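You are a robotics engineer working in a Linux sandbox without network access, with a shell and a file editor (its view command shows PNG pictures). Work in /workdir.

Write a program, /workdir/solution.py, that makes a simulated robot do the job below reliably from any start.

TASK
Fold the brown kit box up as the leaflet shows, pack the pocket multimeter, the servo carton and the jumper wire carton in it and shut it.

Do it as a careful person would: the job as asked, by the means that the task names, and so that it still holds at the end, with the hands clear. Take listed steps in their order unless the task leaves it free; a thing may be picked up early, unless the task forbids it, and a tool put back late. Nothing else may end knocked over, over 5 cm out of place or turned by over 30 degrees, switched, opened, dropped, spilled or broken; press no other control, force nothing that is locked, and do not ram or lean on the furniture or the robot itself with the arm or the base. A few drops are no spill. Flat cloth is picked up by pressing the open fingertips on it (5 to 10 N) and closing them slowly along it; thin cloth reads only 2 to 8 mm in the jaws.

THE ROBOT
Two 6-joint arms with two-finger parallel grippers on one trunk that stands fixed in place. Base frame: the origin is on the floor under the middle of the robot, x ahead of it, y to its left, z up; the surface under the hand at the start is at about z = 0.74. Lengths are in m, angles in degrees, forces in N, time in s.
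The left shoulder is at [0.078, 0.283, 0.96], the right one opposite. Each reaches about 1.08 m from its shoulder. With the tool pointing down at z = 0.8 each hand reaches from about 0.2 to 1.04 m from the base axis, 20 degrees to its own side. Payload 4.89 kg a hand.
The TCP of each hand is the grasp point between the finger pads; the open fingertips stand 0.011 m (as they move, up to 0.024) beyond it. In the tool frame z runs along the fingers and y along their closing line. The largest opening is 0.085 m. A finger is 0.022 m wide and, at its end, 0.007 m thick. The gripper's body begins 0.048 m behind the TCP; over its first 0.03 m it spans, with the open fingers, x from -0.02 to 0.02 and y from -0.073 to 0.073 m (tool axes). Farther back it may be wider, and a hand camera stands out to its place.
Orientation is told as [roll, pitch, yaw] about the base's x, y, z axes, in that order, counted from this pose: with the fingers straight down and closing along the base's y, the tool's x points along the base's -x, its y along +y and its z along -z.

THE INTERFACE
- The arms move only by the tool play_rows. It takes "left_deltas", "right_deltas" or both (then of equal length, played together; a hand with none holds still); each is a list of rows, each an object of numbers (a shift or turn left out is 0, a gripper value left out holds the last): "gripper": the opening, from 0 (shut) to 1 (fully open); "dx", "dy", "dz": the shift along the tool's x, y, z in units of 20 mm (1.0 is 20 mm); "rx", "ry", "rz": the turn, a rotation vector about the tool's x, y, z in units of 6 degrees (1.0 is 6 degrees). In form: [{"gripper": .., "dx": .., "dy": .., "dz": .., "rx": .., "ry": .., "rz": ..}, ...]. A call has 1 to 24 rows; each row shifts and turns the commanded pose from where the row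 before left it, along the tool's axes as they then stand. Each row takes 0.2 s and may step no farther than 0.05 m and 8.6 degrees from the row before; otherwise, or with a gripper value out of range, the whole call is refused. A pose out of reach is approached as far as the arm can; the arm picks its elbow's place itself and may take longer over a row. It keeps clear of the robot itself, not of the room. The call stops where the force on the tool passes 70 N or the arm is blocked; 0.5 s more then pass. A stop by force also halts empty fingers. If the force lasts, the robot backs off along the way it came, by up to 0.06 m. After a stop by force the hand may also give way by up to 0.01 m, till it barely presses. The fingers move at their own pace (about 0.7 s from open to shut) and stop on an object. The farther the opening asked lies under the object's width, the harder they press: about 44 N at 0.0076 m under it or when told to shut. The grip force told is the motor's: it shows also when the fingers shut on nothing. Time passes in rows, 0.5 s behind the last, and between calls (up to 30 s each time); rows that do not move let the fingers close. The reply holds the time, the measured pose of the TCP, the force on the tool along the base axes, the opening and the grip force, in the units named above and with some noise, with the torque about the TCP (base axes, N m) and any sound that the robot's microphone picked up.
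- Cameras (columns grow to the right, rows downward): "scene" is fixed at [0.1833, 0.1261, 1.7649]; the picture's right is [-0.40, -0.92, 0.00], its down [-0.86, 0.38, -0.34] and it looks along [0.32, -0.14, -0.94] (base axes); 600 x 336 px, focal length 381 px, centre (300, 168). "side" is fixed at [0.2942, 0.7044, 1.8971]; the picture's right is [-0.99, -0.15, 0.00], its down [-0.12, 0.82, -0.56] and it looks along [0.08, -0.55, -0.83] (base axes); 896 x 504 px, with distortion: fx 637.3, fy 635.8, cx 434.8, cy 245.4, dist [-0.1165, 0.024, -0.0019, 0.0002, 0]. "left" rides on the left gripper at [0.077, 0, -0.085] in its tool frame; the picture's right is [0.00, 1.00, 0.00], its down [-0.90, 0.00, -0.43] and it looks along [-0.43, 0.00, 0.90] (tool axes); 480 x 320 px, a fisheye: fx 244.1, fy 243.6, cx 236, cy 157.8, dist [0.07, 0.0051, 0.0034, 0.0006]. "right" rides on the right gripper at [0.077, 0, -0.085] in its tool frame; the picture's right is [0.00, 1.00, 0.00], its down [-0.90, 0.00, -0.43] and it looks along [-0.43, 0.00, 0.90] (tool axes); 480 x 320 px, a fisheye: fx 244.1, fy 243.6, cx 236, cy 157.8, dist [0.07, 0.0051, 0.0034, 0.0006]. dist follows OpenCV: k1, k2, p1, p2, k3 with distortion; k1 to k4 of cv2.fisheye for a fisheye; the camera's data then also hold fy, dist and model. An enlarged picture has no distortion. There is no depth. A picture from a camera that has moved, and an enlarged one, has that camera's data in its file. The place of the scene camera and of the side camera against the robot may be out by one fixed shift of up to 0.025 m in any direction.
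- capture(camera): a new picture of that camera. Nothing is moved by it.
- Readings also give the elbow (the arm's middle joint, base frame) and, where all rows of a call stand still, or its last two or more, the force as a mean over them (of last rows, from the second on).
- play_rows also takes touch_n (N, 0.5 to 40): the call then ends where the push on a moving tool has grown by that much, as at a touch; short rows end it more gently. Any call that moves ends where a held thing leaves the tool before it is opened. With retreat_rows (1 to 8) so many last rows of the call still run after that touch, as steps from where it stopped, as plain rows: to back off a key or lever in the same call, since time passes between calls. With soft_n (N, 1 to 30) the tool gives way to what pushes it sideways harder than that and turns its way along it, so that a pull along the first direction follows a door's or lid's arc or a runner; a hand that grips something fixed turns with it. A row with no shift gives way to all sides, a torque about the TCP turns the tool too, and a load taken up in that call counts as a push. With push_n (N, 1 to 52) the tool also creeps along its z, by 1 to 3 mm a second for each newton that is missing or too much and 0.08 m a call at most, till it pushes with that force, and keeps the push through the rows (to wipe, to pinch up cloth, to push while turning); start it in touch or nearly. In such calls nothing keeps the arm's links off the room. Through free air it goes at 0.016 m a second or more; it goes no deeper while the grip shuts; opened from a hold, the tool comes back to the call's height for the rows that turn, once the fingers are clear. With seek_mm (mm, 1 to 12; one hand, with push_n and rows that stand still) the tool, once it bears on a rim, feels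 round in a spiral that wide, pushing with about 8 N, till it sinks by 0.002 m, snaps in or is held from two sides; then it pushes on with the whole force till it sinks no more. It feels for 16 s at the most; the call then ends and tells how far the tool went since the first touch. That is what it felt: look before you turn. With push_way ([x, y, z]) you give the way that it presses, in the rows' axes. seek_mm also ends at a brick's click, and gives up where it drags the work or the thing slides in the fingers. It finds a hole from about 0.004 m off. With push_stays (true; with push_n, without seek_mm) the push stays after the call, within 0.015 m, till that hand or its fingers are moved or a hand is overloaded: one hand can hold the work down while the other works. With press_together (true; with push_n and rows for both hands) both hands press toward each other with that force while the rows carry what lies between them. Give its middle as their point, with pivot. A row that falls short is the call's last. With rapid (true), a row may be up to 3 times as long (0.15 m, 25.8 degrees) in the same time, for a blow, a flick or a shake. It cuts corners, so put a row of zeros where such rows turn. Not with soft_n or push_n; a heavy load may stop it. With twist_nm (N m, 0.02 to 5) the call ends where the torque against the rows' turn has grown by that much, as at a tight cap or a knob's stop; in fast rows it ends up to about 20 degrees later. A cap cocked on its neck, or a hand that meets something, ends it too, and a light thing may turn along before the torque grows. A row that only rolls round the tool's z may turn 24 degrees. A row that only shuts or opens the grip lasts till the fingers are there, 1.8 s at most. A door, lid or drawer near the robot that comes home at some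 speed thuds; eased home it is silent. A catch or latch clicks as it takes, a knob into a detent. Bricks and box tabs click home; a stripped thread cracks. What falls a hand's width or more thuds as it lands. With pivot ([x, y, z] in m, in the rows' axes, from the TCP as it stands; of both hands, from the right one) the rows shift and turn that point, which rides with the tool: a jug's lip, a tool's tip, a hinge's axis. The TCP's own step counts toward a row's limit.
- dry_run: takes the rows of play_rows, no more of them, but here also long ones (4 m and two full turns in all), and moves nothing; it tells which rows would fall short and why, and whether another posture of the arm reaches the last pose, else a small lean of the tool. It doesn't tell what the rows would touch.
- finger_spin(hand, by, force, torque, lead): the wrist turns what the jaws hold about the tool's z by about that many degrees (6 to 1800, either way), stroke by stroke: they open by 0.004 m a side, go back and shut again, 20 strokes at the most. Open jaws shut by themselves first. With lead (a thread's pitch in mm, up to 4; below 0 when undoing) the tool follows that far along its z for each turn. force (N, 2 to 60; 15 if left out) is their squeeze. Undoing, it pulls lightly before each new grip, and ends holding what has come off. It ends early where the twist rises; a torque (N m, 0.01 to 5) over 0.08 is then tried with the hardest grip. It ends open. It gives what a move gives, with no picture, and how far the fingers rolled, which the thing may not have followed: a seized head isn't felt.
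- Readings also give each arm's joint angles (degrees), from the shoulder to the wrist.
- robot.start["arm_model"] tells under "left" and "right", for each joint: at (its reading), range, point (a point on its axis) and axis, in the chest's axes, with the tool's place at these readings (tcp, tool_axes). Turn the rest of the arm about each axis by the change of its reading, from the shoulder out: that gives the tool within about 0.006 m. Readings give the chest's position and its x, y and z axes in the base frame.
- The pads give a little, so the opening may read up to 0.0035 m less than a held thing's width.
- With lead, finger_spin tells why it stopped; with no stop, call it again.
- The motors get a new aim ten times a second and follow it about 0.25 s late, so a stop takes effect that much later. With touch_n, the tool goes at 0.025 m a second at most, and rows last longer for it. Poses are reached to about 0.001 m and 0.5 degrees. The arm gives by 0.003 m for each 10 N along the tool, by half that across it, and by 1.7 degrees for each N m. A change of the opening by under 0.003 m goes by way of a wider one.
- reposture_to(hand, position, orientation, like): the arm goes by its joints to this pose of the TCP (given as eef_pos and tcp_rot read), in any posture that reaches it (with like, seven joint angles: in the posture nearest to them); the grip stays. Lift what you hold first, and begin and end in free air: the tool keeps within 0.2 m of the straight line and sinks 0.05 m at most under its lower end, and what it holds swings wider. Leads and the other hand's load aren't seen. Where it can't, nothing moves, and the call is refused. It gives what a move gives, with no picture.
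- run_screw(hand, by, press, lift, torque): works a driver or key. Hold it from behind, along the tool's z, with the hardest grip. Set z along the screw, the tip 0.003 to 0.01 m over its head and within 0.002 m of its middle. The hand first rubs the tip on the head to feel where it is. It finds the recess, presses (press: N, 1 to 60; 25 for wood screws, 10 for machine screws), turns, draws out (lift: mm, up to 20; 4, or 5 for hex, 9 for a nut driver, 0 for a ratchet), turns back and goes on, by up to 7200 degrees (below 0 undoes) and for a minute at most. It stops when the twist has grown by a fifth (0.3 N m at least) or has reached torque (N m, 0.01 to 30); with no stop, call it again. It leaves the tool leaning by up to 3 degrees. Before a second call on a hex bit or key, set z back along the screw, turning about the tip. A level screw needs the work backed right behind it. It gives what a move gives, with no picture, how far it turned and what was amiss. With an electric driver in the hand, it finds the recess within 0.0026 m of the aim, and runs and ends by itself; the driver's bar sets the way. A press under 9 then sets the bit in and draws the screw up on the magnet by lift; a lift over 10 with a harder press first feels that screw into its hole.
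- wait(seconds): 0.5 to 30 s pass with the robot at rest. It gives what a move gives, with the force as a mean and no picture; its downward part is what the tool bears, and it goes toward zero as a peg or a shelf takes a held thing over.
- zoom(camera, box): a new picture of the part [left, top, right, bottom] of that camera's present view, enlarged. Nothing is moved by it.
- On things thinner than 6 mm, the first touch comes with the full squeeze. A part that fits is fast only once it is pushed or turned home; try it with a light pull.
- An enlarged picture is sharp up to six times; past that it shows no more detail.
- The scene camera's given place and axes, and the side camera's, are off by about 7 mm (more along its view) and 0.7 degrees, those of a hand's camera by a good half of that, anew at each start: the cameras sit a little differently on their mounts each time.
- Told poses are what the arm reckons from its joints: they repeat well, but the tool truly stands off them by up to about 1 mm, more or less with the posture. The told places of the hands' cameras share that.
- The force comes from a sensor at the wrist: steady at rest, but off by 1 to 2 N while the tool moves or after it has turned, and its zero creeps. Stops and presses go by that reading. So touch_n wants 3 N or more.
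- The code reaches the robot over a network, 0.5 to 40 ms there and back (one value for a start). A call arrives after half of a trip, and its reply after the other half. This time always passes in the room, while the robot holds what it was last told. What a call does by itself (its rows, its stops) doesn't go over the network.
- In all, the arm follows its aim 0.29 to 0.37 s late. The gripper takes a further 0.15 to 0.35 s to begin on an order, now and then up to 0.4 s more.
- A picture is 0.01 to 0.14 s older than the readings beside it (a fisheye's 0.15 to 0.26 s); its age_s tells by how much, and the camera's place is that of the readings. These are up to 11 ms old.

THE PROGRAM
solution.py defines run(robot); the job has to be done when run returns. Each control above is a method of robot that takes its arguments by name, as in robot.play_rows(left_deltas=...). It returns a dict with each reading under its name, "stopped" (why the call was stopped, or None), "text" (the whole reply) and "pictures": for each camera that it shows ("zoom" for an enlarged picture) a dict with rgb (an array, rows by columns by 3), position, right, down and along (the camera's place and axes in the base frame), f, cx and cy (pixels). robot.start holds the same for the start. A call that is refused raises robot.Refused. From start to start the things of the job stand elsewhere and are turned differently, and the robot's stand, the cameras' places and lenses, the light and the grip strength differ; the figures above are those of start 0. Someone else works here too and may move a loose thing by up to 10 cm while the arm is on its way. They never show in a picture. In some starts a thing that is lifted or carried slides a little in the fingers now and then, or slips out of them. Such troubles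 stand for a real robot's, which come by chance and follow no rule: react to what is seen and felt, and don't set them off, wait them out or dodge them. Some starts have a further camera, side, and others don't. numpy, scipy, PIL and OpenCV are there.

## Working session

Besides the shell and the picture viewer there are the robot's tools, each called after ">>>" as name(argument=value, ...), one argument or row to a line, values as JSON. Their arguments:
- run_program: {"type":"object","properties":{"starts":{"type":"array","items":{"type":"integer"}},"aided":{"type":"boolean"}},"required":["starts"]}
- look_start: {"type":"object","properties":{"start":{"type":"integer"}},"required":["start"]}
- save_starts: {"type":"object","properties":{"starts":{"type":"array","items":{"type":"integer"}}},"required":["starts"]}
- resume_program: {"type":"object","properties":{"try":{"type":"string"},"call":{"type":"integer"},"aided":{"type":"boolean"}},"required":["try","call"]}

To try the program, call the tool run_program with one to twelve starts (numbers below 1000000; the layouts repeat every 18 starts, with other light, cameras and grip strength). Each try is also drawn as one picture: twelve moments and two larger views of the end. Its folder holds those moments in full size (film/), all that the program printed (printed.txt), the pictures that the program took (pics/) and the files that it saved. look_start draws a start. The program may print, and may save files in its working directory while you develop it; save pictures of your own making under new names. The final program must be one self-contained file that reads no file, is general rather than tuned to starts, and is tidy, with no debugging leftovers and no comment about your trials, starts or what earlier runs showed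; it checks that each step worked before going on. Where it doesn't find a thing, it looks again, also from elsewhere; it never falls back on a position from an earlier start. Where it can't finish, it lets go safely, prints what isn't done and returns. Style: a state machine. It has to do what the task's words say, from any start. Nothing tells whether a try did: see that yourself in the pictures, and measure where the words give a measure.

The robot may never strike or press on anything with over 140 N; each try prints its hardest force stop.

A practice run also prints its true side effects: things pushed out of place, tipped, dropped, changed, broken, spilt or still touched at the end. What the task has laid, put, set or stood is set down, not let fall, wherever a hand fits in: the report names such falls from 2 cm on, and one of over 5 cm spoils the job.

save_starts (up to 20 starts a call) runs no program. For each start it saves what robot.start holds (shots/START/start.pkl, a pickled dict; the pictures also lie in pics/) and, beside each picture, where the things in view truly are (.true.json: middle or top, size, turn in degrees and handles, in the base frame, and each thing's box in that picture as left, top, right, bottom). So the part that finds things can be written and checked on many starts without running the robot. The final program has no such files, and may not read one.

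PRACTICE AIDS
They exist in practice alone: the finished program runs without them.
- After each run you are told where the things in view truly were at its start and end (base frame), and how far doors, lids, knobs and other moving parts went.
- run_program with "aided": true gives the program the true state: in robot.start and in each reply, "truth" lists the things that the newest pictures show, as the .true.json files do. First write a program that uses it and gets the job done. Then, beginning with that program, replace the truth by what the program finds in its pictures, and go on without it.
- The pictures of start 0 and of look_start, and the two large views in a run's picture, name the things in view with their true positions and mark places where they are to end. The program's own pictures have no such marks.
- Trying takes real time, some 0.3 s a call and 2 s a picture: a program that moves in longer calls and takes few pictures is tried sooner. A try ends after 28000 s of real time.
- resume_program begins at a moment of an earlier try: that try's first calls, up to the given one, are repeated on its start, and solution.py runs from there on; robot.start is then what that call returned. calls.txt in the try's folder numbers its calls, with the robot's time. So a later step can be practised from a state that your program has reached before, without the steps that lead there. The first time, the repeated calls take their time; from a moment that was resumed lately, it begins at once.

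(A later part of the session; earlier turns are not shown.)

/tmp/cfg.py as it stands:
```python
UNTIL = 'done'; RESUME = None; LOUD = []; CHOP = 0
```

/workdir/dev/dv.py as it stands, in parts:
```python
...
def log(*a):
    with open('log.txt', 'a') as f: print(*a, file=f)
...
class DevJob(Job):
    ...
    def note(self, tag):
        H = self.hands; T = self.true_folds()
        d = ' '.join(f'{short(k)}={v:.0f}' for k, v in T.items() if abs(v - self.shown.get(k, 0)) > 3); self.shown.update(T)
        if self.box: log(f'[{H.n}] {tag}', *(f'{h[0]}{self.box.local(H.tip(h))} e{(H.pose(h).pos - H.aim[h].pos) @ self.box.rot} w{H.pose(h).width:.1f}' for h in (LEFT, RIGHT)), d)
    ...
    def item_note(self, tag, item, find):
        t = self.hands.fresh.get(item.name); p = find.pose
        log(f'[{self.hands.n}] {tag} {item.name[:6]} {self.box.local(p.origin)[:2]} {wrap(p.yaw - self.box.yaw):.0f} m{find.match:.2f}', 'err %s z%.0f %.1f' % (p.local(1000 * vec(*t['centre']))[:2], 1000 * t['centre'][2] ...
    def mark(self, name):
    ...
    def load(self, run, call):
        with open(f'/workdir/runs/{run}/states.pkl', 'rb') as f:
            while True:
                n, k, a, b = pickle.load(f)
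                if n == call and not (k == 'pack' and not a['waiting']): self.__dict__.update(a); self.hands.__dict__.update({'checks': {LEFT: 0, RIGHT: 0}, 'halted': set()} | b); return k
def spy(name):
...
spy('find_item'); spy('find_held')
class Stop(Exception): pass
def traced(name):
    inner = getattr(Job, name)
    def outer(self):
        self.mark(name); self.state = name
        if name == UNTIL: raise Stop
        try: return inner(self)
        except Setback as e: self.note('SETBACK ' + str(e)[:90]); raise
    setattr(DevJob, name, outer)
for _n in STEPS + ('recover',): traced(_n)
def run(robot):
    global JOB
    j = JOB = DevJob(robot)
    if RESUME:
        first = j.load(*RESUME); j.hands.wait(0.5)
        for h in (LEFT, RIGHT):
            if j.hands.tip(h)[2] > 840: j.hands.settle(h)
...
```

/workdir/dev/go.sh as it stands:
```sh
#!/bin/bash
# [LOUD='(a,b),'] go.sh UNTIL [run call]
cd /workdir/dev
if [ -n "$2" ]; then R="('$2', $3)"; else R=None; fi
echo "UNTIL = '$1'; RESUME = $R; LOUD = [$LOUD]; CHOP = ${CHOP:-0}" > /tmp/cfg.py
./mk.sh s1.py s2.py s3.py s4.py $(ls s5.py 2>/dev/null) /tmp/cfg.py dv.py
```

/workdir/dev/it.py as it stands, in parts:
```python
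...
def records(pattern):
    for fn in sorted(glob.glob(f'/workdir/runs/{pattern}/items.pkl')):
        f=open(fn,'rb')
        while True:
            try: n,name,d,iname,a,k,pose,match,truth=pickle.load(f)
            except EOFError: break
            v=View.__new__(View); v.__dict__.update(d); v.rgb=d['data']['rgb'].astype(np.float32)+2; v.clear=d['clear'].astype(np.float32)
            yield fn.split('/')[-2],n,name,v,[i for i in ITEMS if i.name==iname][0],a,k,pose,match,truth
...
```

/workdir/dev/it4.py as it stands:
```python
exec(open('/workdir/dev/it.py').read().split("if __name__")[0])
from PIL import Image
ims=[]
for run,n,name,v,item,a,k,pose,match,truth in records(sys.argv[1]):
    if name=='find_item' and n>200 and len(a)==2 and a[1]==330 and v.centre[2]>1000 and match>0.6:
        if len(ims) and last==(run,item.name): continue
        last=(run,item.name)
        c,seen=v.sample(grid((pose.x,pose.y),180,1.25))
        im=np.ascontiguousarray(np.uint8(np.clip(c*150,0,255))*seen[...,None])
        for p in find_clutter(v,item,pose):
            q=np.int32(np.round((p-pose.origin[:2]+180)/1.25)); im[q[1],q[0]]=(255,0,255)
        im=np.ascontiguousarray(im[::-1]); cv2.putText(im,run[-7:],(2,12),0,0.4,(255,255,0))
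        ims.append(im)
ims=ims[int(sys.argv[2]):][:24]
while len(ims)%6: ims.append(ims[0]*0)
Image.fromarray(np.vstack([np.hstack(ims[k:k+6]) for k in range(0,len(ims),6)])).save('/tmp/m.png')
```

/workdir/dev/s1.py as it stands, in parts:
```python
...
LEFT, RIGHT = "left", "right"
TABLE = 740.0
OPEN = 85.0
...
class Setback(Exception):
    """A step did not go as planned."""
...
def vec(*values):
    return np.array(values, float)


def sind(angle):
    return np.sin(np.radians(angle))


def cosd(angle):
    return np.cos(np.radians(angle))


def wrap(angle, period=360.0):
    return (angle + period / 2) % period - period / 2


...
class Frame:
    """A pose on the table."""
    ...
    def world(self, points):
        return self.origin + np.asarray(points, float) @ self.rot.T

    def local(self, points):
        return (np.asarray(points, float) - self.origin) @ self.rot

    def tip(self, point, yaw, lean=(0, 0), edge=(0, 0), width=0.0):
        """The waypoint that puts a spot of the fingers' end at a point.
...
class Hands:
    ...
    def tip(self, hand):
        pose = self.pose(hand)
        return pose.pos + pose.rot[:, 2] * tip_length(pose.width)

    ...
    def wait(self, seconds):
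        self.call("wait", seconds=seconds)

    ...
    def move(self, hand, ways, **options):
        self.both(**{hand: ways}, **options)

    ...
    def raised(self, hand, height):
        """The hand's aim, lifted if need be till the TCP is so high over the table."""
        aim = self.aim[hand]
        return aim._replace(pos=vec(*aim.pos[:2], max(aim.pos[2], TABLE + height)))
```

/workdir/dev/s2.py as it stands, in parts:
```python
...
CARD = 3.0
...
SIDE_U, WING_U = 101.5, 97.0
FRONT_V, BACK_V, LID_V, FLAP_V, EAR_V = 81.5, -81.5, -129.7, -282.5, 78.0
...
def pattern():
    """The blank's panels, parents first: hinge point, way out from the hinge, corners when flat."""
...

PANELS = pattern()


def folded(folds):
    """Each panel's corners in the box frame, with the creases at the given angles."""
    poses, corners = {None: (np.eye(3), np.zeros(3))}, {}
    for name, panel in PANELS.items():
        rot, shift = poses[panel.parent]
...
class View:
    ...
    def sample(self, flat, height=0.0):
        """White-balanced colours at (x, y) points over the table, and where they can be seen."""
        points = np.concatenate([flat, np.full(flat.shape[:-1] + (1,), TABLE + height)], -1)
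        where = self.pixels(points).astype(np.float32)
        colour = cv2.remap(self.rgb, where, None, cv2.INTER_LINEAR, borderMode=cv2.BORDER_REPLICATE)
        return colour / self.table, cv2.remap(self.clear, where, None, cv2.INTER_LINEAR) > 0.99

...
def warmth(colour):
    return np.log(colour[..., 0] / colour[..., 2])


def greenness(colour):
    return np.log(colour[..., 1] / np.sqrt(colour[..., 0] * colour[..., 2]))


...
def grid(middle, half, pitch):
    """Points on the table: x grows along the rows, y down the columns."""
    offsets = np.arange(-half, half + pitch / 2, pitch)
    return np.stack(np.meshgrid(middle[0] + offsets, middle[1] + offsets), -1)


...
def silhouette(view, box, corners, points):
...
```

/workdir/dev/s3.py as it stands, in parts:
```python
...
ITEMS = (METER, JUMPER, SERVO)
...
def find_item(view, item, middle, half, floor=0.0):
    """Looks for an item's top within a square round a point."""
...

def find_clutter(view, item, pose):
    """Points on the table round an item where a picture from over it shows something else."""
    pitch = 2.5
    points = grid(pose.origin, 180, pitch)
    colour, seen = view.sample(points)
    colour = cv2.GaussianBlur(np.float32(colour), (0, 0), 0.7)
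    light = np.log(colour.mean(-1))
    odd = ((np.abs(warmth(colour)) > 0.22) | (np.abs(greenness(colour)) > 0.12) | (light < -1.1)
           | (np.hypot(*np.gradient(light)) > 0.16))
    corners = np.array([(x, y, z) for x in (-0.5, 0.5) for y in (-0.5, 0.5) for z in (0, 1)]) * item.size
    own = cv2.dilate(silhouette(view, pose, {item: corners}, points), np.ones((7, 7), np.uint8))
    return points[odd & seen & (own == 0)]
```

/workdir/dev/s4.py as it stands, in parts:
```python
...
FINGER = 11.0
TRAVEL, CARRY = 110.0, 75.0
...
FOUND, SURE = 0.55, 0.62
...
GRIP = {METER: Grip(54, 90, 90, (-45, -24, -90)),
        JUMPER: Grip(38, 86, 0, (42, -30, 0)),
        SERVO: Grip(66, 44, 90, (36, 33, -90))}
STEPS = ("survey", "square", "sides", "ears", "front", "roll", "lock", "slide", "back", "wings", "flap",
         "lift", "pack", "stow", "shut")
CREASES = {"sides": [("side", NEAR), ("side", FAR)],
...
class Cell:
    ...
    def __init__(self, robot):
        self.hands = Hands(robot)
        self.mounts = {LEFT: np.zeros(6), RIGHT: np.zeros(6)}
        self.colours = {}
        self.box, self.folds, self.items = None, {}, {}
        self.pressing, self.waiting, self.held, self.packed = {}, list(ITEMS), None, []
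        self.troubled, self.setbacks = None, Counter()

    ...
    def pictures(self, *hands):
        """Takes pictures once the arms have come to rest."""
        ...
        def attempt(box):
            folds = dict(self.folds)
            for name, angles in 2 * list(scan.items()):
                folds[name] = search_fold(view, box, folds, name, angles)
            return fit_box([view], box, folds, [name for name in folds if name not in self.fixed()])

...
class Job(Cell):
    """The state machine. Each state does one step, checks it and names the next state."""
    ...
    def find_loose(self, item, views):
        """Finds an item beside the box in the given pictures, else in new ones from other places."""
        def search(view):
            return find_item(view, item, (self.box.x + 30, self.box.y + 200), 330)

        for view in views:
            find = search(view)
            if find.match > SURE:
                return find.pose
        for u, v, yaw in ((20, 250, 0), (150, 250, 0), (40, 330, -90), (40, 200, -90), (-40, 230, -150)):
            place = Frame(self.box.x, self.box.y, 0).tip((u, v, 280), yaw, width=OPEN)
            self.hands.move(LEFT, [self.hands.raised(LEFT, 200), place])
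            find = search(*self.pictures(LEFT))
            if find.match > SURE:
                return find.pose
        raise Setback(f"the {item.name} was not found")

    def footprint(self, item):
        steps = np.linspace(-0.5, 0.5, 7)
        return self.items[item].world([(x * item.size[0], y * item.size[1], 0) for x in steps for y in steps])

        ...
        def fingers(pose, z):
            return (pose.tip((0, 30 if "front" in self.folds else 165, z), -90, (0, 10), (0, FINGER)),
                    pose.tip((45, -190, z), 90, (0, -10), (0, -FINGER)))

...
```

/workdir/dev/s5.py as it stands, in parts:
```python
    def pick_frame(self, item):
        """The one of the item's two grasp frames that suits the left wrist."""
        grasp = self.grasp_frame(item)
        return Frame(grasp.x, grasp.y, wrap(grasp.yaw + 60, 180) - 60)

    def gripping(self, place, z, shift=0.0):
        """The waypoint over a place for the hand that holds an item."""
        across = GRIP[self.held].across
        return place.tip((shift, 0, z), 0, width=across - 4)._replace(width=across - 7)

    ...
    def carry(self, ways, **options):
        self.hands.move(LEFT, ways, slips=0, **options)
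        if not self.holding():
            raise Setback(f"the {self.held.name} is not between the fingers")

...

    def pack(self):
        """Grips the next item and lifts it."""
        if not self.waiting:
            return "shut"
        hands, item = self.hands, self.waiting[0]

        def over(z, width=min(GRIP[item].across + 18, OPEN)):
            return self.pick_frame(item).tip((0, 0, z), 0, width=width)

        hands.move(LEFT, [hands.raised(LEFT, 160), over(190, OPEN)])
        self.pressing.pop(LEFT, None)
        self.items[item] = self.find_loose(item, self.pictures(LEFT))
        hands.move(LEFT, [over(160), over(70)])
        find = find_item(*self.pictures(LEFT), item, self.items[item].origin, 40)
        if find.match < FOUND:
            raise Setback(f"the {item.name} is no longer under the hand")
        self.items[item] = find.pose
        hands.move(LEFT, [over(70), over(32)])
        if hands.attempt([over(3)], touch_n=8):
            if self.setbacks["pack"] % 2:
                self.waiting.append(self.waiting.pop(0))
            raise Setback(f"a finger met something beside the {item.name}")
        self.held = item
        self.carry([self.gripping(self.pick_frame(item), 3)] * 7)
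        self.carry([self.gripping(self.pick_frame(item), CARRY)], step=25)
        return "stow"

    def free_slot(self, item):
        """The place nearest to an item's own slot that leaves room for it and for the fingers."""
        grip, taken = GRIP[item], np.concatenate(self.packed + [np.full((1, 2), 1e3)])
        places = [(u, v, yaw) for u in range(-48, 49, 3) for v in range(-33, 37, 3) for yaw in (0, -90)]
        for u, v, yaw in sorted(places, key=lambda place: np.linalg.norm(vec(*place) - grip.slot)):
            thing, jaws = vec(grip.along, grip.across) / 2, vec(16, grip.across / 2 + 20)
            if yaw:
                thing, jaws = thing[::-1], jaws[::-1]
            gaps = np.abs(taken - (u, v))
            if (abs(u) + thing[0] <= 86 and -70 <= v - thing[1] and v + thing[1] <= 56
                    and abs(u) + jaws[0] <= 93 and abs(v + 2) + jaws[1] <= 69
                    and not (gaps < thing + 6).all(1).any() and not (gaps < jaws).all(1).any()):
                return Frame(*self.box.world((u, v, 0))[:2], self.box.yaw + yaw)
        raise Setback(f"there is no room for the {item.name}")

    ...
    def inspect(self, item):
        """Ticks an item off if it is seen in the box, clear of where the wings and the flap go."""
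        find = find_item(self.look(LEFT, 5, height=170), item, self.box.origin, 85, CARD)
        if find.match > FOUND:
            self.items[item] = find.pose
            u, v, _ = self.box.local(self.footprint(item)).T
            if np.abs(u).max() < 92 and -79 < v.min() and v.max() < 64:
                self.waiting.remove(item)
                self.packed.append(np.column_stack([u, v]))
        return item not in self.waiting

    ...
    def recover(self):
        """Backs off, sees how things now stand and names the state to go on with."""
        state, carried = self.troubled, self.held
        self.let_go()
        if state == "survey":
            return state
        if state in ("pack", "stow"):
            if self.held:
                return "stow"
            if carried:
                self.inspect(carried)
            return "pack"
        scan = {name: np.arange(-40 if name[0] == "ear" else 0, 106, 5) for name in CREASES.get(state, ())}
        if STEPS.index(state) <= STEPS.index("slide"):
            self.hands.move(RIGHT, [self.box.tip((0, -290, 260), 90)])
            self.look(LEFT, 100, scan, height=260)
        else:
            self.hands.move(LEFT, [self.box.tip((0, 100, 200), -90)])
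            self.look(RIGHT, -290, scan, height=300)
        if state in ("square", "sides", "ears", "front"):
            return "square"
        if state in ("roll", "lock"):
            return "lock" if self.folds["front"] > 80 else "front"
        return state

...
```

View /tmp/m.png

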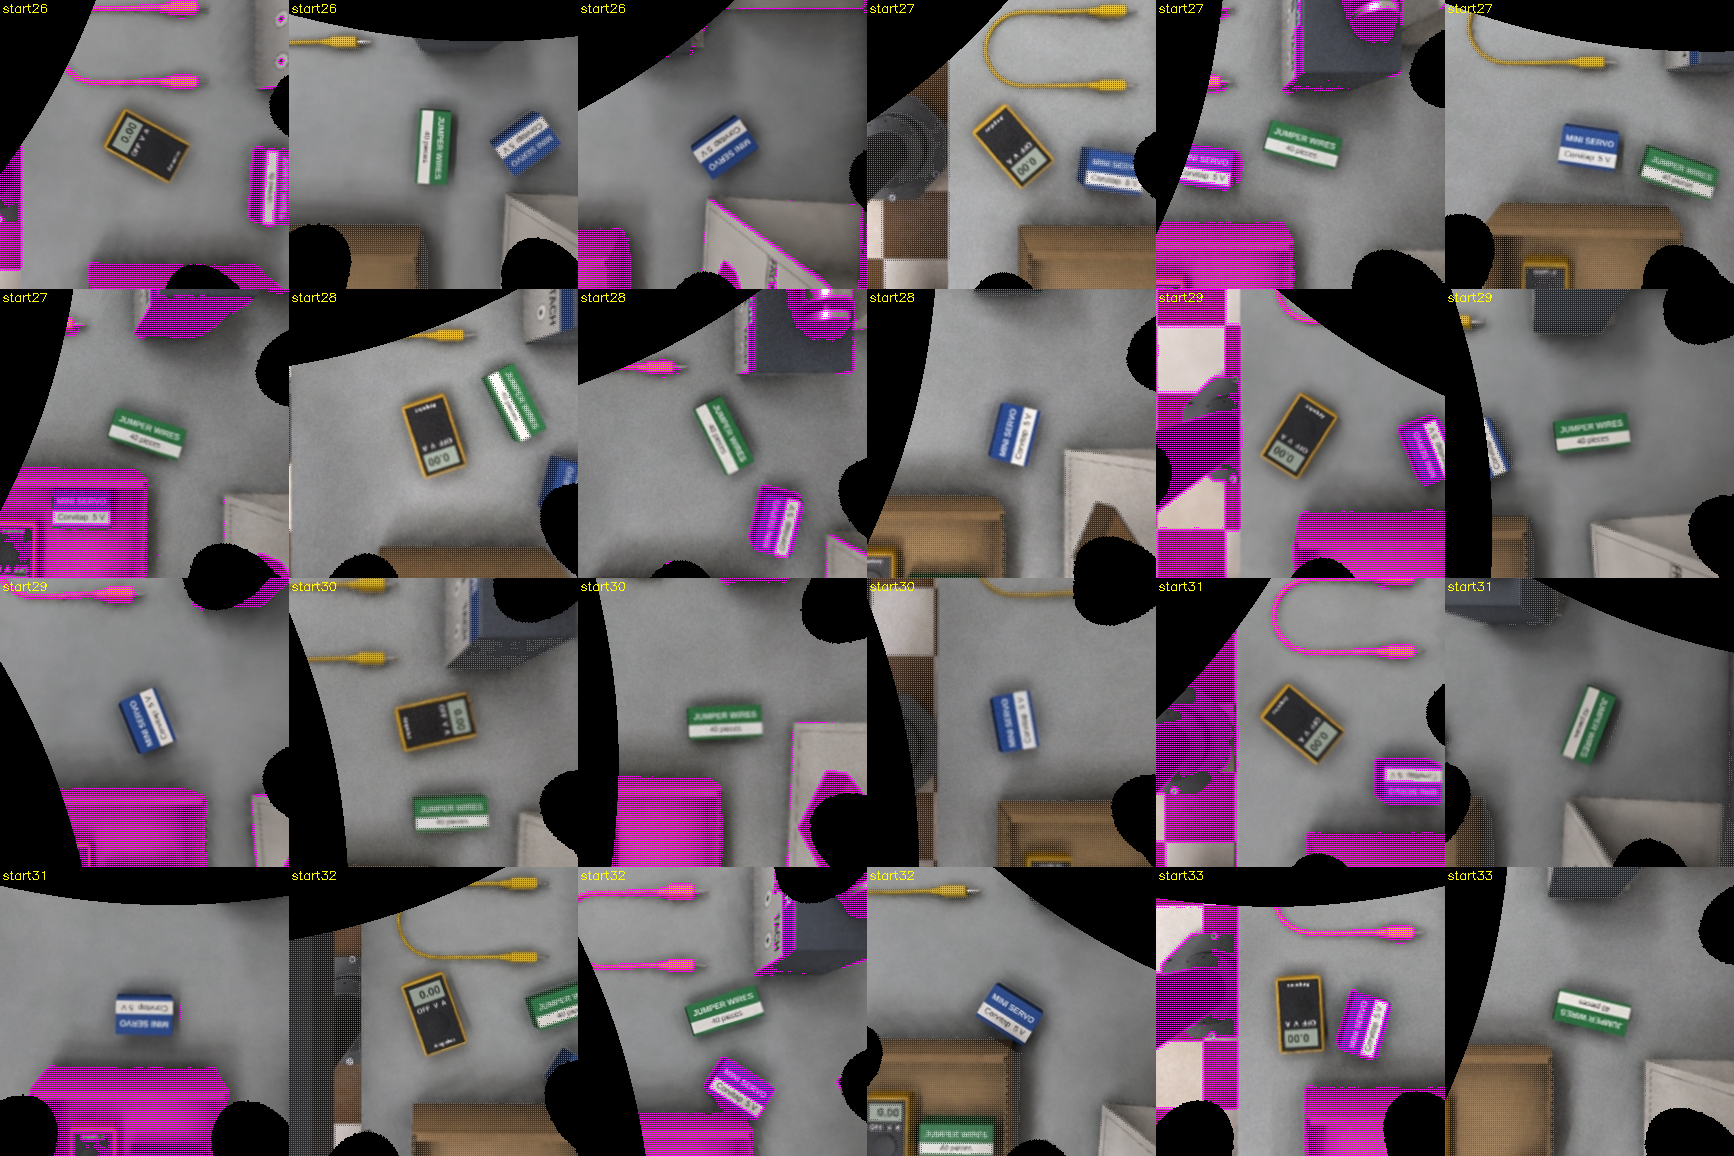

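```bash
cd /workdir/dev; cp s5.py s5.bak; cp s4.py s4.bak; python3 - <<'E'
import re
s=open('s3.py').read()
s=s.replace("(light < -1.1)","(light < -1.0)").replace("> 0.16))","> 0.11))").replace("return points[odd & seen & (own == 0)]","return points[(odd | ~seen) & (own == 0)]")
s=s.replace('''"""Points on the table round an item where a picture from over it shows something else."""''','''"""Points round an item where a picture from over it does not show the bare table."""''')
open('s3.py','w').write(s)
s=open('s4.py').read()
s=s.replace('''            return find_item(view, item, (self.box.x + 30, self.box.y + 200), 330)
''','''            return max(find_item(view, item, (self.box.x + 30, self.box.y + 200), 330),
                       find_item(view, item, self.box.origin, 85, CARD), key=lambda find: find.match)
''').replace("Finds an item beside the box in the given pictures","Finds an item beside or in the box in the given pictures")
s=s.replace('"lift", "pack", "stow", "shut")','"lift", "pack", "nudge", "pick", "stow", "shut")')
s=s.replace("self.troubled, self.setbacks = None, Counter()","self.troubled, self.setbacks, self.nudges = None, Counter(), []")
open('s4.py','w').write(s)
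s=open('s5.py').read()
a=s.index("    def pack(self):"); b=s.index("    def free_slot(")
s=s[:a]+'''    def floor(self, item):
        """The height of what an item lies on: the box's base or the table."""
        u, v, _ = self.box.local(self.items[item].origin)
        return CARD if abs(u) < SIDE_U and abs(v) < FRONT_V else 0.0

    def over(self, item, z, width=None):
        """The waypoint for the open jaws over an item."""
        return self.pick_frame(item).tip((0, 0, z), 0, width=width or GRIP[item].across + 14)

    def make_room(self, item, view):
        """The shortest way to draw an item so that the jaws fit round it.

        The fingers need bare floor. The links above them must clear the box's walls, and all
        else too once they have met something.
        """
        frame, grip, inside = self.pick_frame(item), GRIP[item], self.floor(item) > 0
        walls = self.box.world(WALLS)[:, :2]
        clutter = np.concatenate([walls, *self.packed] if inside else
                                 [walls, find_clutter(view, item, self.items[item])])
        tall = clutter if self.setbacks["pick"] and not inside else walls

        def count(points, shift, half_x, half_y):
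            offsets = (points - frame.origin[:2] - shift) @ frame.rot[:2, :2]
            return (np.abs(offsets) < (half_x, half_y)).all(1).sum()

        def crowding(shift):
            return (count(clutter, shift, FINGER + 3, grip.across / 2 + 24)
                    + count(tall, shift, 22, grip.across / 2 + (31 if inside else 43)))

        best, body = (10 * crowding(0) - 35, None), (grip.along / 2, grip.across / 2)
        for angle in range(0, 360, 15):
            for length in range(5, 101, 5):
                shift = length * vec(cosd(angle), sind(angle))
                if count(clutter, shift, *body) > count(clutter, 0, *body) + 2:
                    break
                cost = 10 * max(crowding(shift), crowding(shift * (1 - 5 / length))) + length
                best = min(best, (cost, shift), key=lambda option: option[0])
        return best[1]

    def pack(self):
        """Looks at the next item from above and decides whether it can be gripped where it lies."""
        if not self.waiting:
            return "shut"
        item = self.waiting[0]
        for _ in range(3):
            self.hands.move(LEFT, [self.hands.raised(LEFT, 160), self.over(item, 190, OPEN)])
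            self.pressing.pop(LEFT, None)
            views, expected = self.pictures(LEFT), self.items[item]
            self.items[item] = self.find_loose(item, views)
            if np.linalg.norm(self.items[item].origin - expected.origin) < 25:
                break
        else:
            raise Setback(f"the {item.name} does not lie still")
        shift = self.make_room(item, views[0])
        self.note(f"room {shift}")
        if shift is None or len(self.nudges) >= 4:
            return "pick"
        self.nudges.append(shift)
        return "nudge"

    def nudge(self):
        """Draws the item by its top with the shut fingers."""
        hands, item = self.hands, self.waiting[0]
        pose, top = self.items[item], self.floor(item) + item.size[2]
        yaw = wrap(self.pick_frame(item).yaw + 90 * (1 + self.setbacks["nudge"]) + 60, 180) - 60

        def finger(shift, z):
            return Frame(*pose.origin[:2] + shift, yaw).tip((0, 0, z), 0)

        hands.move(LEFT, [finger(0, 160), finger(0, 70)])
        hands.attempt([finger(0, top + 12)], touch_n=8) or hands.attempt([finger(0, top - 5)], touch_n=6)
        if abs(hands.tip(LEFT)[2] - TABLE - top) > 4:
            raise Setback(f"the fingers did not come down on the {item.name}")
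        shift = self.nudges[-1]
        hands.move(LEFT, [finger(0, top - 3), finger(shift, top - 3), finger(shift, top + 6)], step=5)
        self.items[item] = Frame(*pose.origin[:2] + shift, pose.yaw)
        return "pack"

    def pick(self):
        """Takes a close look at the item, grips it and lifts it."""
        hands, item = self.hands, self.waiting[0]
        floor = self.floor(item)
        hands.move(LEFT, [self.over(item, 160), self.over(item, 70)])
        find = find_item(*self.pictures(LEFT), item, self.items[item].origin, 40, floor)
        if find.match < FOUND or np.linalg.norm(find.pose.origin - self.items[item].origin) > 10:
            return "pack"
        self.items[item] = find.pose
        hands.move(LEFT, [self.over(item, 70), self.over(item, 32)])
        if hands.attempt([self.over(item, floor + 3)], touch_n=8):
            raise Setback(f"a finger met something beside the {item.name}")
        self.held = item
        self.carry([self.gripping(self.pick_frame(item), floor + 3)] * 7)
        self.carry([self.gripping(self.pick_frame(item), CARRY)], step=25)
        return "stow"

'''+s[b:]
open('s5.py','w').write(s)
E
grep -n "packed" s5.py
```

```text
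46:        clutter = np.concatenate([walls, *self.packed] if inside else
126:        grip, taken = GRIP[item], np.concatenate(self.packed + [np.full((1, 2), 1e3)])
175:                self.packed.append(np.column_stack([u, v]))
285:        print("The box is folded, packed and shut.")
```

```bash
cd /workdir/dev; python3 - <<'E'
s=open('s5.py').read()
s=s.replace('''        walls = self.box.world(WALLS)[:, :2]
        clutter = np.concatenate([walls, *self.packed] if inside else
                                 [walls, find_clutter(view, item, self.items[item])])
''','''        walls = self.box.world(WALLS)[:, :2]
        others = self.box.world(self.packed)[:, :2] if inside else find_clutter(view, item, self.items[item])
        clutter = np.concatenate([walls, others])
''')
s=s.replace('''            return "pack"
        self.items[item] = find.pose
        hands.move(LEFT, [self.over(item, 70)''','''            raise Setback(f"the {item.name} is no longer under the hand")
        self.items[item] = find.pose
        hands.move(LEFT, [self.over(item, 70)''')
s=s.replace('''        grip, taken = GRIP[item], np.concatenate(self.packed + [np.full((1, 2), 1e3)])
''','''        grip = GRIP[item]
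''').replace("np.abs(taken - (u, v))","np.abs(self.packed[:, :2] - (u, v))")
s=s.replace('''            u, v, _ = self.box.local(self.footprint(item)).T
            if np.abs(u).max() < 92 and -79 < v.min() and v.max() < 64:
                self.waiting.remove(item)
                self.packed.append(np.column_stack([u, v]))
''','''            points = self.box.local(self.footprint(item))
            if np.abs(points[:, 0]).max() < 92 and -79 < points[:, 1].min() and points[:, 1].max() < 64:
                self.waiting.remove(item)
                self.packed, self.nudges = np.concatenate([self.packed, points]), []
                for state in PACKING:
                    self.setbacks[state] = 0
''')
s=s.replace('''        state, carried = self.troubled, self.held
''','''        state = self.troubled
''').replace('''        if state in ("pack", "stow"):
            if self.held:
                return "stow"
            if carried:
                self.inspect(carried)
            return "pack"
''','''        if state in PACKING:
            if self.held:
                return "stow"
            if self.setbacks[state] == 3:
                self.waiting, self.nudges = self.waiting[1:] + self.waiting[:1], []
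            return "pack"
''')
s=s.replace('''        shift = self.make_room(item, views[0])
''','''        if self.floor(item) and len(self.nudges) + self.setbacks["pick"] > 3 and self.inspect(item):
            return "pack"
        shift = self.make_room(item, views[0])
''')
open('s5.py','w').write(s)
s=open('s4.py').read()
s=s.replace('''STEPS = ("survey", "square", "sides", "ears", "front", "roll", "lock", "slide", "back", "wings", "flap",
         "lift", "pack", "nudge", "pick", "stow", "shut")''','''FOLDING = ("square", "sides", "ears", "front", "roll", "lock", "slide", "back", "wings", "flap", "lift")
PACKING = ("pack", "nudge", "pick", "stow")
STEPS = ("survey", *FOLDING, *PACKING, "shut")''')
s=s.replace("{}, list(ITEMS), None, []","{}, list(ITEMS), None, np.empty((0, 3))")
s=s.replace("self.footprint(item):","XX")
s=s.replace('''        steps = np.linspace(-0.5, 0.5, 7)
        return self.items''','''        steps = np.linspace(-0.5, 0.5, 17)
        return self.items''')
open('s4.py','w').write(s)
s=open('s2.py').read()
s=s.replace('''PANELS = pattern()
''','''PANELS = pattern()

# Points along the inner and the outer faces of the folded box's walls.
WALLS = np.concatenate([np.linspace((*start, 0), (*end, 0), 200) for start, end in (
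    *(((u, -83), (u, 83)) for u in (-103, -100, 100, 103)),
    *(((-103, v), (103, v)) for v in (-77, 73.4, 83)))])
''')
open('s2.py','w').write(s)
s=open('dv.py').read()
s=s.replace("self.__dict__.update(a); self.hands","a['packed'] = np.concatenate([np.empty((0, 3))] + [np.pad(p, ((0, 0), (0, 1))) for p in a['packed']]) if isinstance(a['packed'], list) else a['packed']; self.__dict__.update(a); self.hands")
s=s.replace("'err %s z%.0f %.1f' % (p.local(1000 * vec(*t['centre']))[:2], 1000 * t['centre'][2] - 740 - item.size[2] / 2, wrap(t['yaw'] - p.yaw, 180)) if t else '')","'err %s z%.0f %.1f' % (p.local(1000 * vec(*t['centre']))[:2], 1000 * t['centre'][2] - 740 - item.size[2] / 2, wrap(t['yaw'] - p.yaw, 180)) + (' TILT %s' % t['tilt'] if t['tilt'] else '') if t else '')")
s=s.replace('''class Stop(Exception): pass
''','''class Stop(Exception): pass
_stow = Job.stow
def dropping(self):
    spec = DROPS.pop(0) if DROPS else None
    if spec is None: return _stow(self)
    u, v, yaw, z = (*spec, CARRY)[:4]
    place = Frame(*self.box.world((u, v, 0))[:2], self.box.yaw + yaw)
    self.carry([self.gripping(place, CARRY), self.gripping(place, z)], step=35)
    item = self.held
    self.hands.grip(LEFT, GRIP[self.held].across + 12, 6); self.hands.wait(1)
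    self.hands.move(LEFT, [self.hands.raised(LEFT, 160)]); self.pictures(LEFT)
    t = self.hands.truth[item.name]; self.setbacks['stow'] = 0; self.nudges = []; self.setbacks['pick'] = 0
    log('DROP', item.name[:6], spec, '->', self.box.local(1000 * vec(*t['centre'])), 'yaw', t['yaw'], 'tilt', t['tilt'])
    raise Setback('dropped on purpose')
Job.stow = dropping
''')
open('dv.py','w').write(s)
s=open('go.sh').read()
s=s.replace('CHOP = ${CHOP:-0}"','CHOP = ${CHOP:-0}; DROPS = [$DROPS]"')
open('go.sh','w').write(s)
E
./go.sh shut 052_start27 248; echo ok
```

```text
ok
```

>>> resume_program(
  try="052_start27",
  call=248,
  aided=true,
)

```text
start 27: the program ran to its end; ended at 669 s after 89 calls; force stops 0; side effects: none; picture: runs/053_start27/film.png
truly, at the start (base frame, m): brown kit box middle [0.517, -0.127, 0.741], turned 163.0 degrees; pocket multimeter middle [0.377, 0.155, 0.748], turned -139.0 degrees; brown kit box inside top [0.516, -0.128, 0.743], turned 163.0 degrees; servo carton middle [0.494, 0.126, 0.75], turned -8.0 degrees; jumper wire carton middle [0.611, 0.151, 0.748], turned -15.0 degrees; yellow patch plug middle [0.5, 0.228, 0.746], turned -90.0 degrees; yellow patch plug middle [0.5, 0.318, 0.746], turned -90.0 degrees; brown kit box left back ear middle [0.605, -0.265, 0.741], turned to 0.0 degrees (shut 90.0, open 0.0); blue patch plug middle [0.5, 0.373, 0.746], turned -90.0 degrees; brown kit box left lid wing middle [0.564, -0.361, 0.741], turned to 0.0 degrees (shut 90.0, open 0.0); brown kit box back wall middle [0.485, -0.227, 0.741], turned to -0.0 degrees (shut 90.0, open 0.0); brown kit box inner wall middle [0.565, 0.026, 0.741], turned to -0.0 degrees (shut 90.0, open 0.0); brown kit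 box lid middle [0.455, -0.323, 0.741], turned to 0.0 degrees (shut 90.0, open 0.0); box leaflet middle [0.795, -0.19, 0.873], turned -90.0 degrees; yellow patch lead middle [0.399, 0.273, 0.743]; brown kit box left side middle [0.637, -0.164, 0.741], turned to 0.0 degrees (shut 90.0, open 0.0)
truly, at the end (base frame, m): brown kit box middle [0.488, -0.029, 0.741], turned 180.0 degrees; pocket multimeter middle [0.443, -0.052, 0.751], turned 179.0 degrees; brown kit box inside top [0.488, -0.031, 0.743], turned 180.0 degrees; servo carton middle [0.524, 0.006, 0.753], turned 0.0 degrees; jumper wire carton middle [0.529, -0.058, 0.751], turned 0.0 degrees; brown kit box wall top middle [0.489, 0.05, 0.79], turned to 88.8 degrees (shut 90.0, open 0.0); brown kit box inner wall middle [0.489, 0.046, 0.766], turned to 90.4 degrees (shut 90.0, open 0.0); brown kit box front wall middle [0.489, 0.053, 0.766], turned to 89.4 degrees (shut 90.0, open 0.0); brown kit box lid flap middle [0.487, -0.267, 0.886], turned to 53.9 degrees (shut 90.0, open 0.0); brown kit box right side middle [0.387, -0.029, 0.766], turned to 90.0 degrees (shut 90.0, open 0.0); brown kit box left side middle [0.59, -0.029, 0.766], turned to 90.0 degrees (shut 90.0, open 0.0); brown kit box right front ear middle [0.416, 0.05, 0.766], turned to 89.6 degrees (shut 90.0, open 0.0); brown kit box left front ear middle [0.561, 0.049, 0.766], turned to 89.6 degrees (shut 90.0, open 0.0); brown kit box right back ear middle [0.414, -0.107, 0.765], turned to 89.3 degrees (shut 90.0, open 0.0); brown kit box left back ear middle [0.563, -0.108, 0.765], turned to 87.9 degrees (shut 90.0, open 0.0); brown kit box back wall middle [0.488, -0.129, 0.757], turned to 38.4 degrees (shut 90.0, open 0.0)
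truly, parts that move: brown kit box left back ear turns from 90 (shut) to 0 (open) degrees: 0 at the start, -57 to 169.3 on the way, 87.9 at the end; brown kit box left lid wing turns from 90 (shut) to 0 (open) degrees: 0 at the start, 0 to 161.5 on the way, 96 at the end; brown kit box back wall turns from 90 (shut) to 0 (open) degrees: -0 at the start, -0.6 to 89 on the way, 38.4 at the end; brown kit box inner wall turns from 90 (shut) to 0 (open) degrees: -0 at the start, -0 to 108.4 on the way, 90.4 at the end; brown kit box lid turns from 90 (shut) to 0 (open) degrees: 0 at the start, -2 to 11.5 on the way, -0.1 at the end; brown kit box left side turns from 90 (shut) to 0 (open) degrees: 0 at the start, 0 to 154.2 on the way, 90 at the end; brown kit box lid flap turns from 90 (shut) to 0 (open) degrees: 0 at the start, 0 to 115.5 on the way, 53.9 at the end; brown kit box right back ear turns from 90 (shut) to 0 (open) degrees: 0 at the start, -54.7 to 172 on the way, 89.3 at the end
pick: a finger met something beside the jumper wire carton
```

```bash
cd /workdir; cut -c1-200 runs/053_start27/log.txt
```

```text
== pack call=249 t=514.4
[252] find_item jumper [122.7 178.9] -15 m0.88 err [-0.8  0.8] z-0 -0.1
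[252] find_item jumper [-52.6 -31.9] 108 m-0.07 err [ 149.2 -230.4] z-0 57.7
[252] room None l[122.  178.7 190. ] e[0. 0. 0.] w85.3 r[  -1.4 -288.5  300.1] e[0.1 0.  0. ] w0.0 
== pick call=252 t=518.0
[255] find_item jumper [122.9 178.7] -15 m0.86 err [-1.   0.9] z-0 0.2
   NOTE 257 ["stopped in row 1 (left hand): the force on the tool changed by as much as was asked; the commanded pose now lies on the row's line, as far along as the tool got"]
[257] SETBACK a finger met something beside the jumper wire carton l[122.6 178.4  11.6] e[0. 0. 0.] w52.4 r[  -1.5 -288.6  300.1] e[0. 0. 0.] w0.0 
== recover call=257 t=525.9
== pack call=259 t=528.9
[262] find_item jumper [112.1 122. ] -18 m0.87 err [-0.3  1.8] z-0 -0.1
[262] find_item jumper [-51.5 -31.5] 107 m-0.07 err [ 101.6 -201.6] z-0 55.5
[265] find_item jumper [112.5 122. ] -18 m0.88 err [-0.6  1.7] z-0 0.0
[265] find_item jumper [-51.6 -31.9] 107 m-0.07 err [ 101.8 -201.9] z-0 55.5
[265] room [21.2 21.2] l[111.7 121.2 190.6] e[0. 0. 0.] w85.3 r[  -1.6 -288.8  300.1] e[-0.1 -0.2  0. ] w0.0 
== nudge call=265 t=535.3
   NOTE 268 ["stopped in row 1 (left hand): the force on the tool changed by as much as was asked; the commanded pose now lies on the row's line, as far along as the tool got"]
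== pack call=269 t=547.0
[272] find_item jumper [133.4 142.5] -17 m0.88 err [-0.5  1.3] z-0 -0.4
[272] find_item jumper [-52.  -30.6] 108 m-0.08 err [ 110.4 -229.3] z-0 54.7
[272] room None l[133.5 143.3 189.2] e[0. 0. 0.] w85.3 r[  -1.5 -288.6  300.1] e[0. 0. 0.] w0.0 
== pick call=272 t=551.5
[275] find_item jumper [133.5 142. ] -18 m0.86 err [-0.8  1.7] z-0 -0.2
== stow call=279 t=562.6
[282] l box 486,-29,-0.3 m0.75 err [2.1 0.5] 0.3 
[282] find_held jumper [ 41.5 -32.4] 0 m0.72 err [-0.4  1.9] z72 0.0
   NOTE 284 ["stopped in row 2 (left hand): the force on the tool changed by as much as was asked; the commanded pose now lies on the row's line, as far along as the tool got"]
[289] l box 488,-29,-0.2 m0.94 err [-0.1 -0.4] 0.2 
[289] find_item jumper [ 41.3 -30. ] -0 m0.89 err [-0.3  0.8] z2 0.6
== pack call=289 t=578.3
[292] find_item servo  [  5.2 154.6] -8 m0.84 err [0. 0.] z-0 0.7
[292] find_item servo  [-46.3 -28.3] 92 m0.07 err [181.4 -56.6] z-0 80.7
[292] room [-14.1  14.1] l[  4.  153.  190.4] e[0. 0. 0.] w85.3 r[  -1.6 -288.3  300.1] e[ 0.  -0.1  0. ] w0.0 
== nudge call=292 t=581.5
   NOTE 295 ["stopped in row 1 (left hand): the force on the tool changed by as much as was asked; the commanded pose now lies on the row's line, as far along as the tool got"]
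== pack call=296 t=592.4
[299] find_item servo  [ -9. 168.] -8 m0.84 err [ 0.2 -0.4] z-0 0.4
[299] find_item servo  [-46.7 -27.8] -88 m0.11 err [-193.7   45.9] z-0 79.9
[299] room [-14.1  14.1] l[ -9.4 168.5 189.5] e[0. 0. 0.] w85.3 r[  -1.6 -288.2  300.1] e[0. 0. 0.] w0.0 
== nudge call=299 t=596.9
   NOTE 302 ["stopped in row 1 (left hand): the force on the tool changed by as much as was asked; the commanded pose now lies on the row's line, as far along as the tool got"]
== pack call=303 t=607.8
[306] find_item servo  [-22.7 182.1] -8 m0.85 err [-0.2  0.4] z-0 0.4
[306] find_item servo  [-46.1 -27.8] 90 m0.13 err [210.4 -23.1] z-0 82.3
[306] room [-14.1  14.1] l[-23.2 182.4 189.6] e[0. 0. 0.] w84.8 r[  -1.6 -288.2  300.1] e[0. 0. 0.] w0.0 
== nudge call=306 t=612.2
   NOTE 309 ["stopped in row 1 (left hand): the force on the tool changed by as much as was asked; the commanded pose now lies on the row's line, as far along as the tool got"]
== pack call=310 t=623.3
[313] find_item servo  [-36.6 195.6] -8 m0.85 err [-0.4 -0.2] z-0 0.2
[313] find_item servo  [-45.8 -28.1] 90 m0.14 err [223.6  -7.6] z-0 82.6
[313] room [-14.1  14.1] l[-37.  196.3 189.8] e[0. 0. 0.] w85.3 r[  -1.6 -288.2  300.1] e[0. 0. 0.] w0.0 
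== nudge call=313 t=627.7
   NOTE 316 ["stopped in row 1 (left hand): the force on the tool changed by as much as was asked; the commanded pose now lies on the row's line, as far along as the tool got"]
== pack call=317 t=638.9
[320] find_item servo  [-50.1 210.1] -8 m0.84 err [-0.   0.3] z-0 0.2
[320] find_item servo  [-45.2 -28.6] 89 m0.14 err [238.8   9.7] z-0 83.4
[320] room [-14.1  14.1] l[-50.2 210.  189.9] e[0. 0. 0.] w85.3 r[  -1.6 -288.2  300.1] e[0. 0. 0.] w0.0 
== pick call=320 t=643.3
[323] find_item servo  [-50.4 210. ] -8 m0.88 err [0.3 0.5] z-0 0.3
== stow call=327 t=654.6
[330] l box 486,-29,-0.3 m0.95 err [1.9 0.4] 0.3 
[330] find_held servo  [34.2 32.2] -1 m0.87 err [0.5 1.5] z72 1.1
[337] l box 488,-28,-0.3 m0.94 err [-0.  -0.6] 0.3 
[337] find_item servo  [37.1 34.2] -1 m0.81 err [-1.3  0.3] z2 0.8
== pack call=337 t=669.0
== shut call=337 t=669.0
```

```bash
cd /workdir/dev; sed -i 's/if len(ims) and last==(run,item.name): continue/if len(sys.argv)<4 and len(ims) and last==(run,item.name): continue/' it4.py; python3 it4.py '053*' 0 all
```

```text
(no output)
```

View /tmp/m.png

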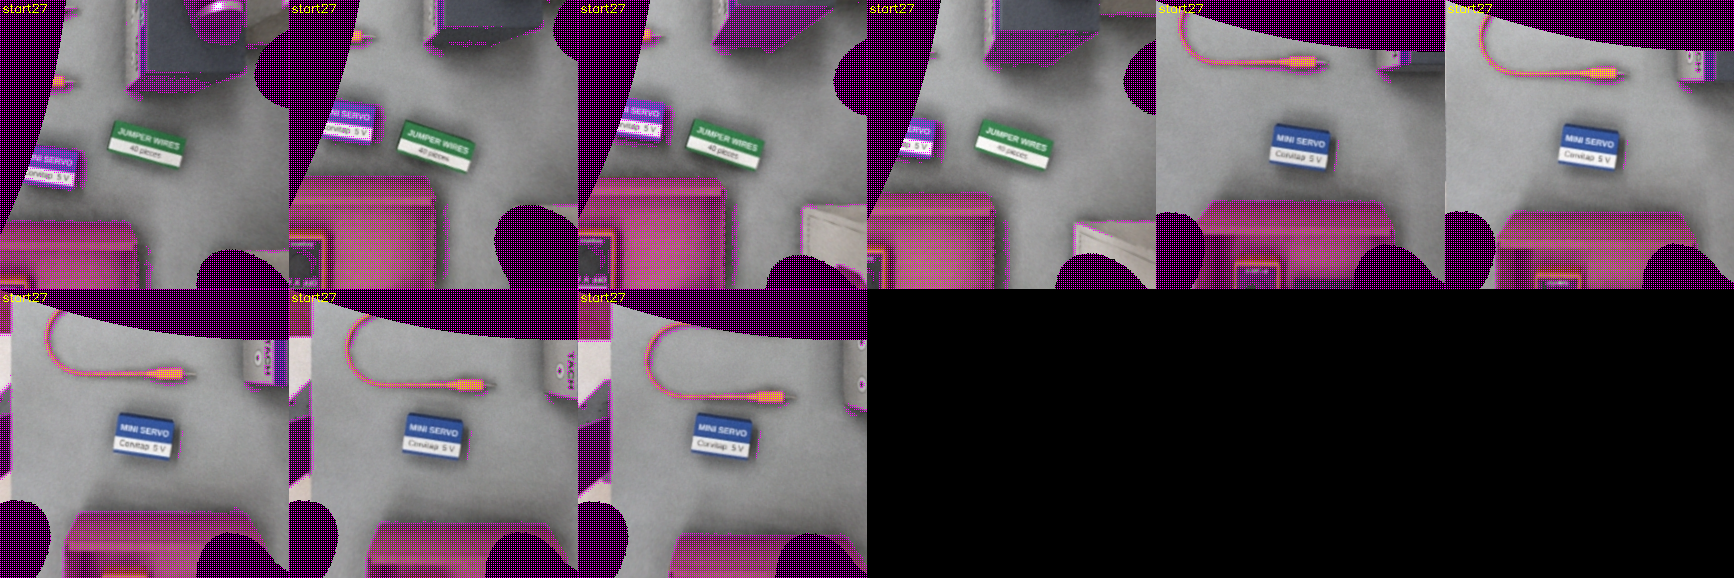

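```bash
cd /workdir/dev; python3 - <<'E'
s=open('s3.py').read()
a=s.index("def find_clutter")
s=s[:a]+'''def find_clutter(view, item, pose):
    """Points round an item where a picture from over it does not show the bare table.

    Close to the item only the hue counts, for its shadow lies there.
    """
    pitch = 2.5
    points = grid(pose.origin, 180, pitch)
    colour, seen = view.sample(points)
    colour = cv2.GaussianBlur(np.float32(colour), (0, 0), 0.7)
    light = np.log(colour.mean(-1))
    tinted = (np.abs(warmth(colour)) > 0.22) | (np.abs(greenness(colour)) > 0.12)
    marked = (light < -1.0) | (np.hypot(*np.gradient(light)) > 0.11) | ~seen
    corners = np.array([(x, y, z) for x in (-0.5, 0.5) for y in (-0.5, 0.5) for z in (0, 1)]) * item.size
    gap = pitch * cv2.distanceTransform(1 - silhouette(view, pose, {item: corners}, points), cv2.DIST_L2, 3)
    return points[tinted & (gap > 7) | marked & (gap > 22)]
'''
open('s3.py','w').write(s)
E
cat > it5.py <<'E'
exec(open('/workdir/dev/it.py').read().split("if __name__")[0])
exec(open('/workdir/dev/s4.py').read()+open('/workdir/dev/s5.py').read())
import time
J=Job.__new__(Job); J.packed=np.empty((0,3)); J.setbacks=Counter()
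boxes={}
for run,n,name,v,item,a,k,pose,match,truth in records(sys.argv[1]):
    if name=='find_item' and n>200 and len(a)==2 and a[1]==330 and v.centre[2]>1000 and match>0.6:
        f=open(f'/workdir/runs/{run}/states.pkl','rb')
        while True:
            m,_,st,_=pickle.load(f)
            if m>=n: break
        J.box=st['box']; J.items={item:pose}; out=[]
        for w in (0,1):
            J.setbacks['pick']=w; t=time.time(); out.append(J.make_room(item,v))
        print(run,n,item.name[:6],J.box.local(pose.origin)[:2],*out,'%.2f'%(time.time()-t))
E
python3 it5.py '0[45][239]_*' | awk '{print}' | cut -c1-110
```

```text
Traceback (most recent call last):
  File "/workdir/dev/it5.py", line 10, in <module>
    m,_,st,_=pickle.load(f)
             ~~~~~~~~~~~^^^
EOFError: Ran out of input
```

```bash
cd /workdir/dev; python3 - <<'E'
s=open('it5.py').read()
s=s.replace("            m,_,st,_=pickle.load(f)\n","            try: m,_,st,_=pickle.load(f)\n            except EOFError: break\n")
open('it5.py','w').write(s)
E
(python3 it5.py '049*'; python3 it5.py '05[23]*') | cut -c1-110
```

```text
049_start20 238 pocket [-125.62  181.01] None None 0.93
049_start20 258 jumper [101.11 177.26] None None 0.68
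049_start20 278 servo  [ -2.14 217.35] None None 0.79
049_start22 249 pocket [-119.57  170.73] None [ -0. -45.] 0.67
049_start22 269 jumper [126.16 130.3 ] None None 0.74
049_start22 292 servo  [-34.67 167.18] None None 0.91
049_start23 227 pocket [-104.36  142.79] None None 0.60
049_start23 247 jumper [106.24 180.3 ] None None 0.84
049_start23 267 servo  [-108.28  249.75] None None 0.85
049_start24 220 pocket [-122.51  189.41] None None 0.91
049_start24 240 jumper [108.68 176.37] None None 0.84
049_start24 260 servo  [  2.04 166.18] None None 1.05
049_start25 220 pocket [-82.17 255.87] None None 0.65
049_start25 240 jumper [ 39.87 150.4 ] None None 0.93
049_start25 260 servo  [143.66 240.61] None None 0.61
049_start25 268 servo  [ 47.81 225.15] None None 0.79
052_start26 224 pocket [-34.59 232.46] None None 0.58
052_start26 244 jumper [117.64 182.23] None None 0.70
052_start26 264 servo  [226.6  188.85] None None 0.51
052_start26 272 servo  [311.56 208.38] None None 0.47
052_start27 231 pocket [-112.53  182.03] None None 0.44
052_start27 251 jumper [122.82 178.98] None None 0.60
052_start27 261 jumper [112.2  121.97] [21.21 21.21] [21.21 21.21] 0.56
052_start27 271 servo  [  5.43 154.46] None [-14.14  14.14] 0.67
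052_start27 291 jumper [111.64 125.92] [12.5  21.65] [12.5  21.65] 0.73
052_start27 301 jumper [111.97 125.71] [12.5  21.65] [12.5  21.65] 0.71
052_start27 311 jumper [111.74 125.84] [12.5  21.65] [12.5  21.65] 0.71
052_start27 321 jumper [112.22 125.54] [12.5  21.65] [12.5  21.65] 0.77
052_start28 223 pocket [-36.08 223.38] None None 0.73
052_start28 243 jumper [ 59.36 261.65] None None 0.51
052_start28 263 servo  [122.76 160.36] None None 0.75
052_start29 216 pocket [-103.55  181.72] None None 0.80
052_start29 236 jumper [181.12 185.25] None None 0.79
052_start29 256 servo  [ 51.43 165.2 ] None None 0.77
052_start30 232 pocket [ 96.87 260.65] None None 0.58
052_start30 252 jumper [116.04 150.84] None None 0.76
052_start30 272 servo  [-86.56 178.15] None None 0.90
052_start30 288 servo  [-58.53 144.09] [ 6.47 24.15] [ 6.47 24.15] 0.75
052_start30 298 servo  [-58.28 144.4 ] [ 6.47 24.15] [ 6.47 24.15] 0.83
052_start30 308 servo  [-58.37 144.24] [ 6.47 24.15] [ 6.47 24.15] 0.95
052_start30 318 servo  [-58.5  144.51] [12.5  21.65] [12.5  21.65] 0.79
052_start30 328 servo  [-58.6  144.26] [ 6.47 24.15] [ 6.47 24.15] 0.82
052_start30 338 servo  [-58.6  144.27] [ 6.47 24.15] [ 6.47 24.15] 0.90
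052_start31 230 pocket [-111.67  220.46] None None 0.69
052_start31 250 jumper [233.15 174.1 ] None None 0.70
052_start31 270 servo  [ 15.54 151.97] None None 0.94
052_start32 236 pocket [-78.56 197.13] None None 0.71
052_start32 256 jumper [ 81.83 210.1 ] None [19.32  5.18] 0.54
052_start32 279 servo  [ 99.75 116.13] None None 0.61
052_start33 224 pocket [-109.66  177.2 ] None [12.94 48.3 ] 0.64
052_start33 244 jumper [154.01 123.54] None None 0.79
052_start33 264 servo  [-33.18 165.16] None None 0.82
053_start27 252 jumper [122.7  178.85] None [10.  0.] 0.75
053_start27 262 jumper [112.14 121.96] [21.21 21.21] [21.21 21.21] 0.64
053_start27 265 jumper [112.48 121.97] [21.21 21.21] [21.21 21.21] 0.67
053_start27 272 jumper [133.36 142.51] None None 0.74
053_start27 292 servo  [  5.19 154.62] None None 0.98
053_start27 299 servo  [ -9.02 168.  ] None None 0.92
053_start27 306 servo  [-22.73 182.09] None None 0.91
053_start27 313 servo  [-36.6  195.56] None None 0.81
053_start27 320 servo  [-50.06 210.14] None None 0.73
```

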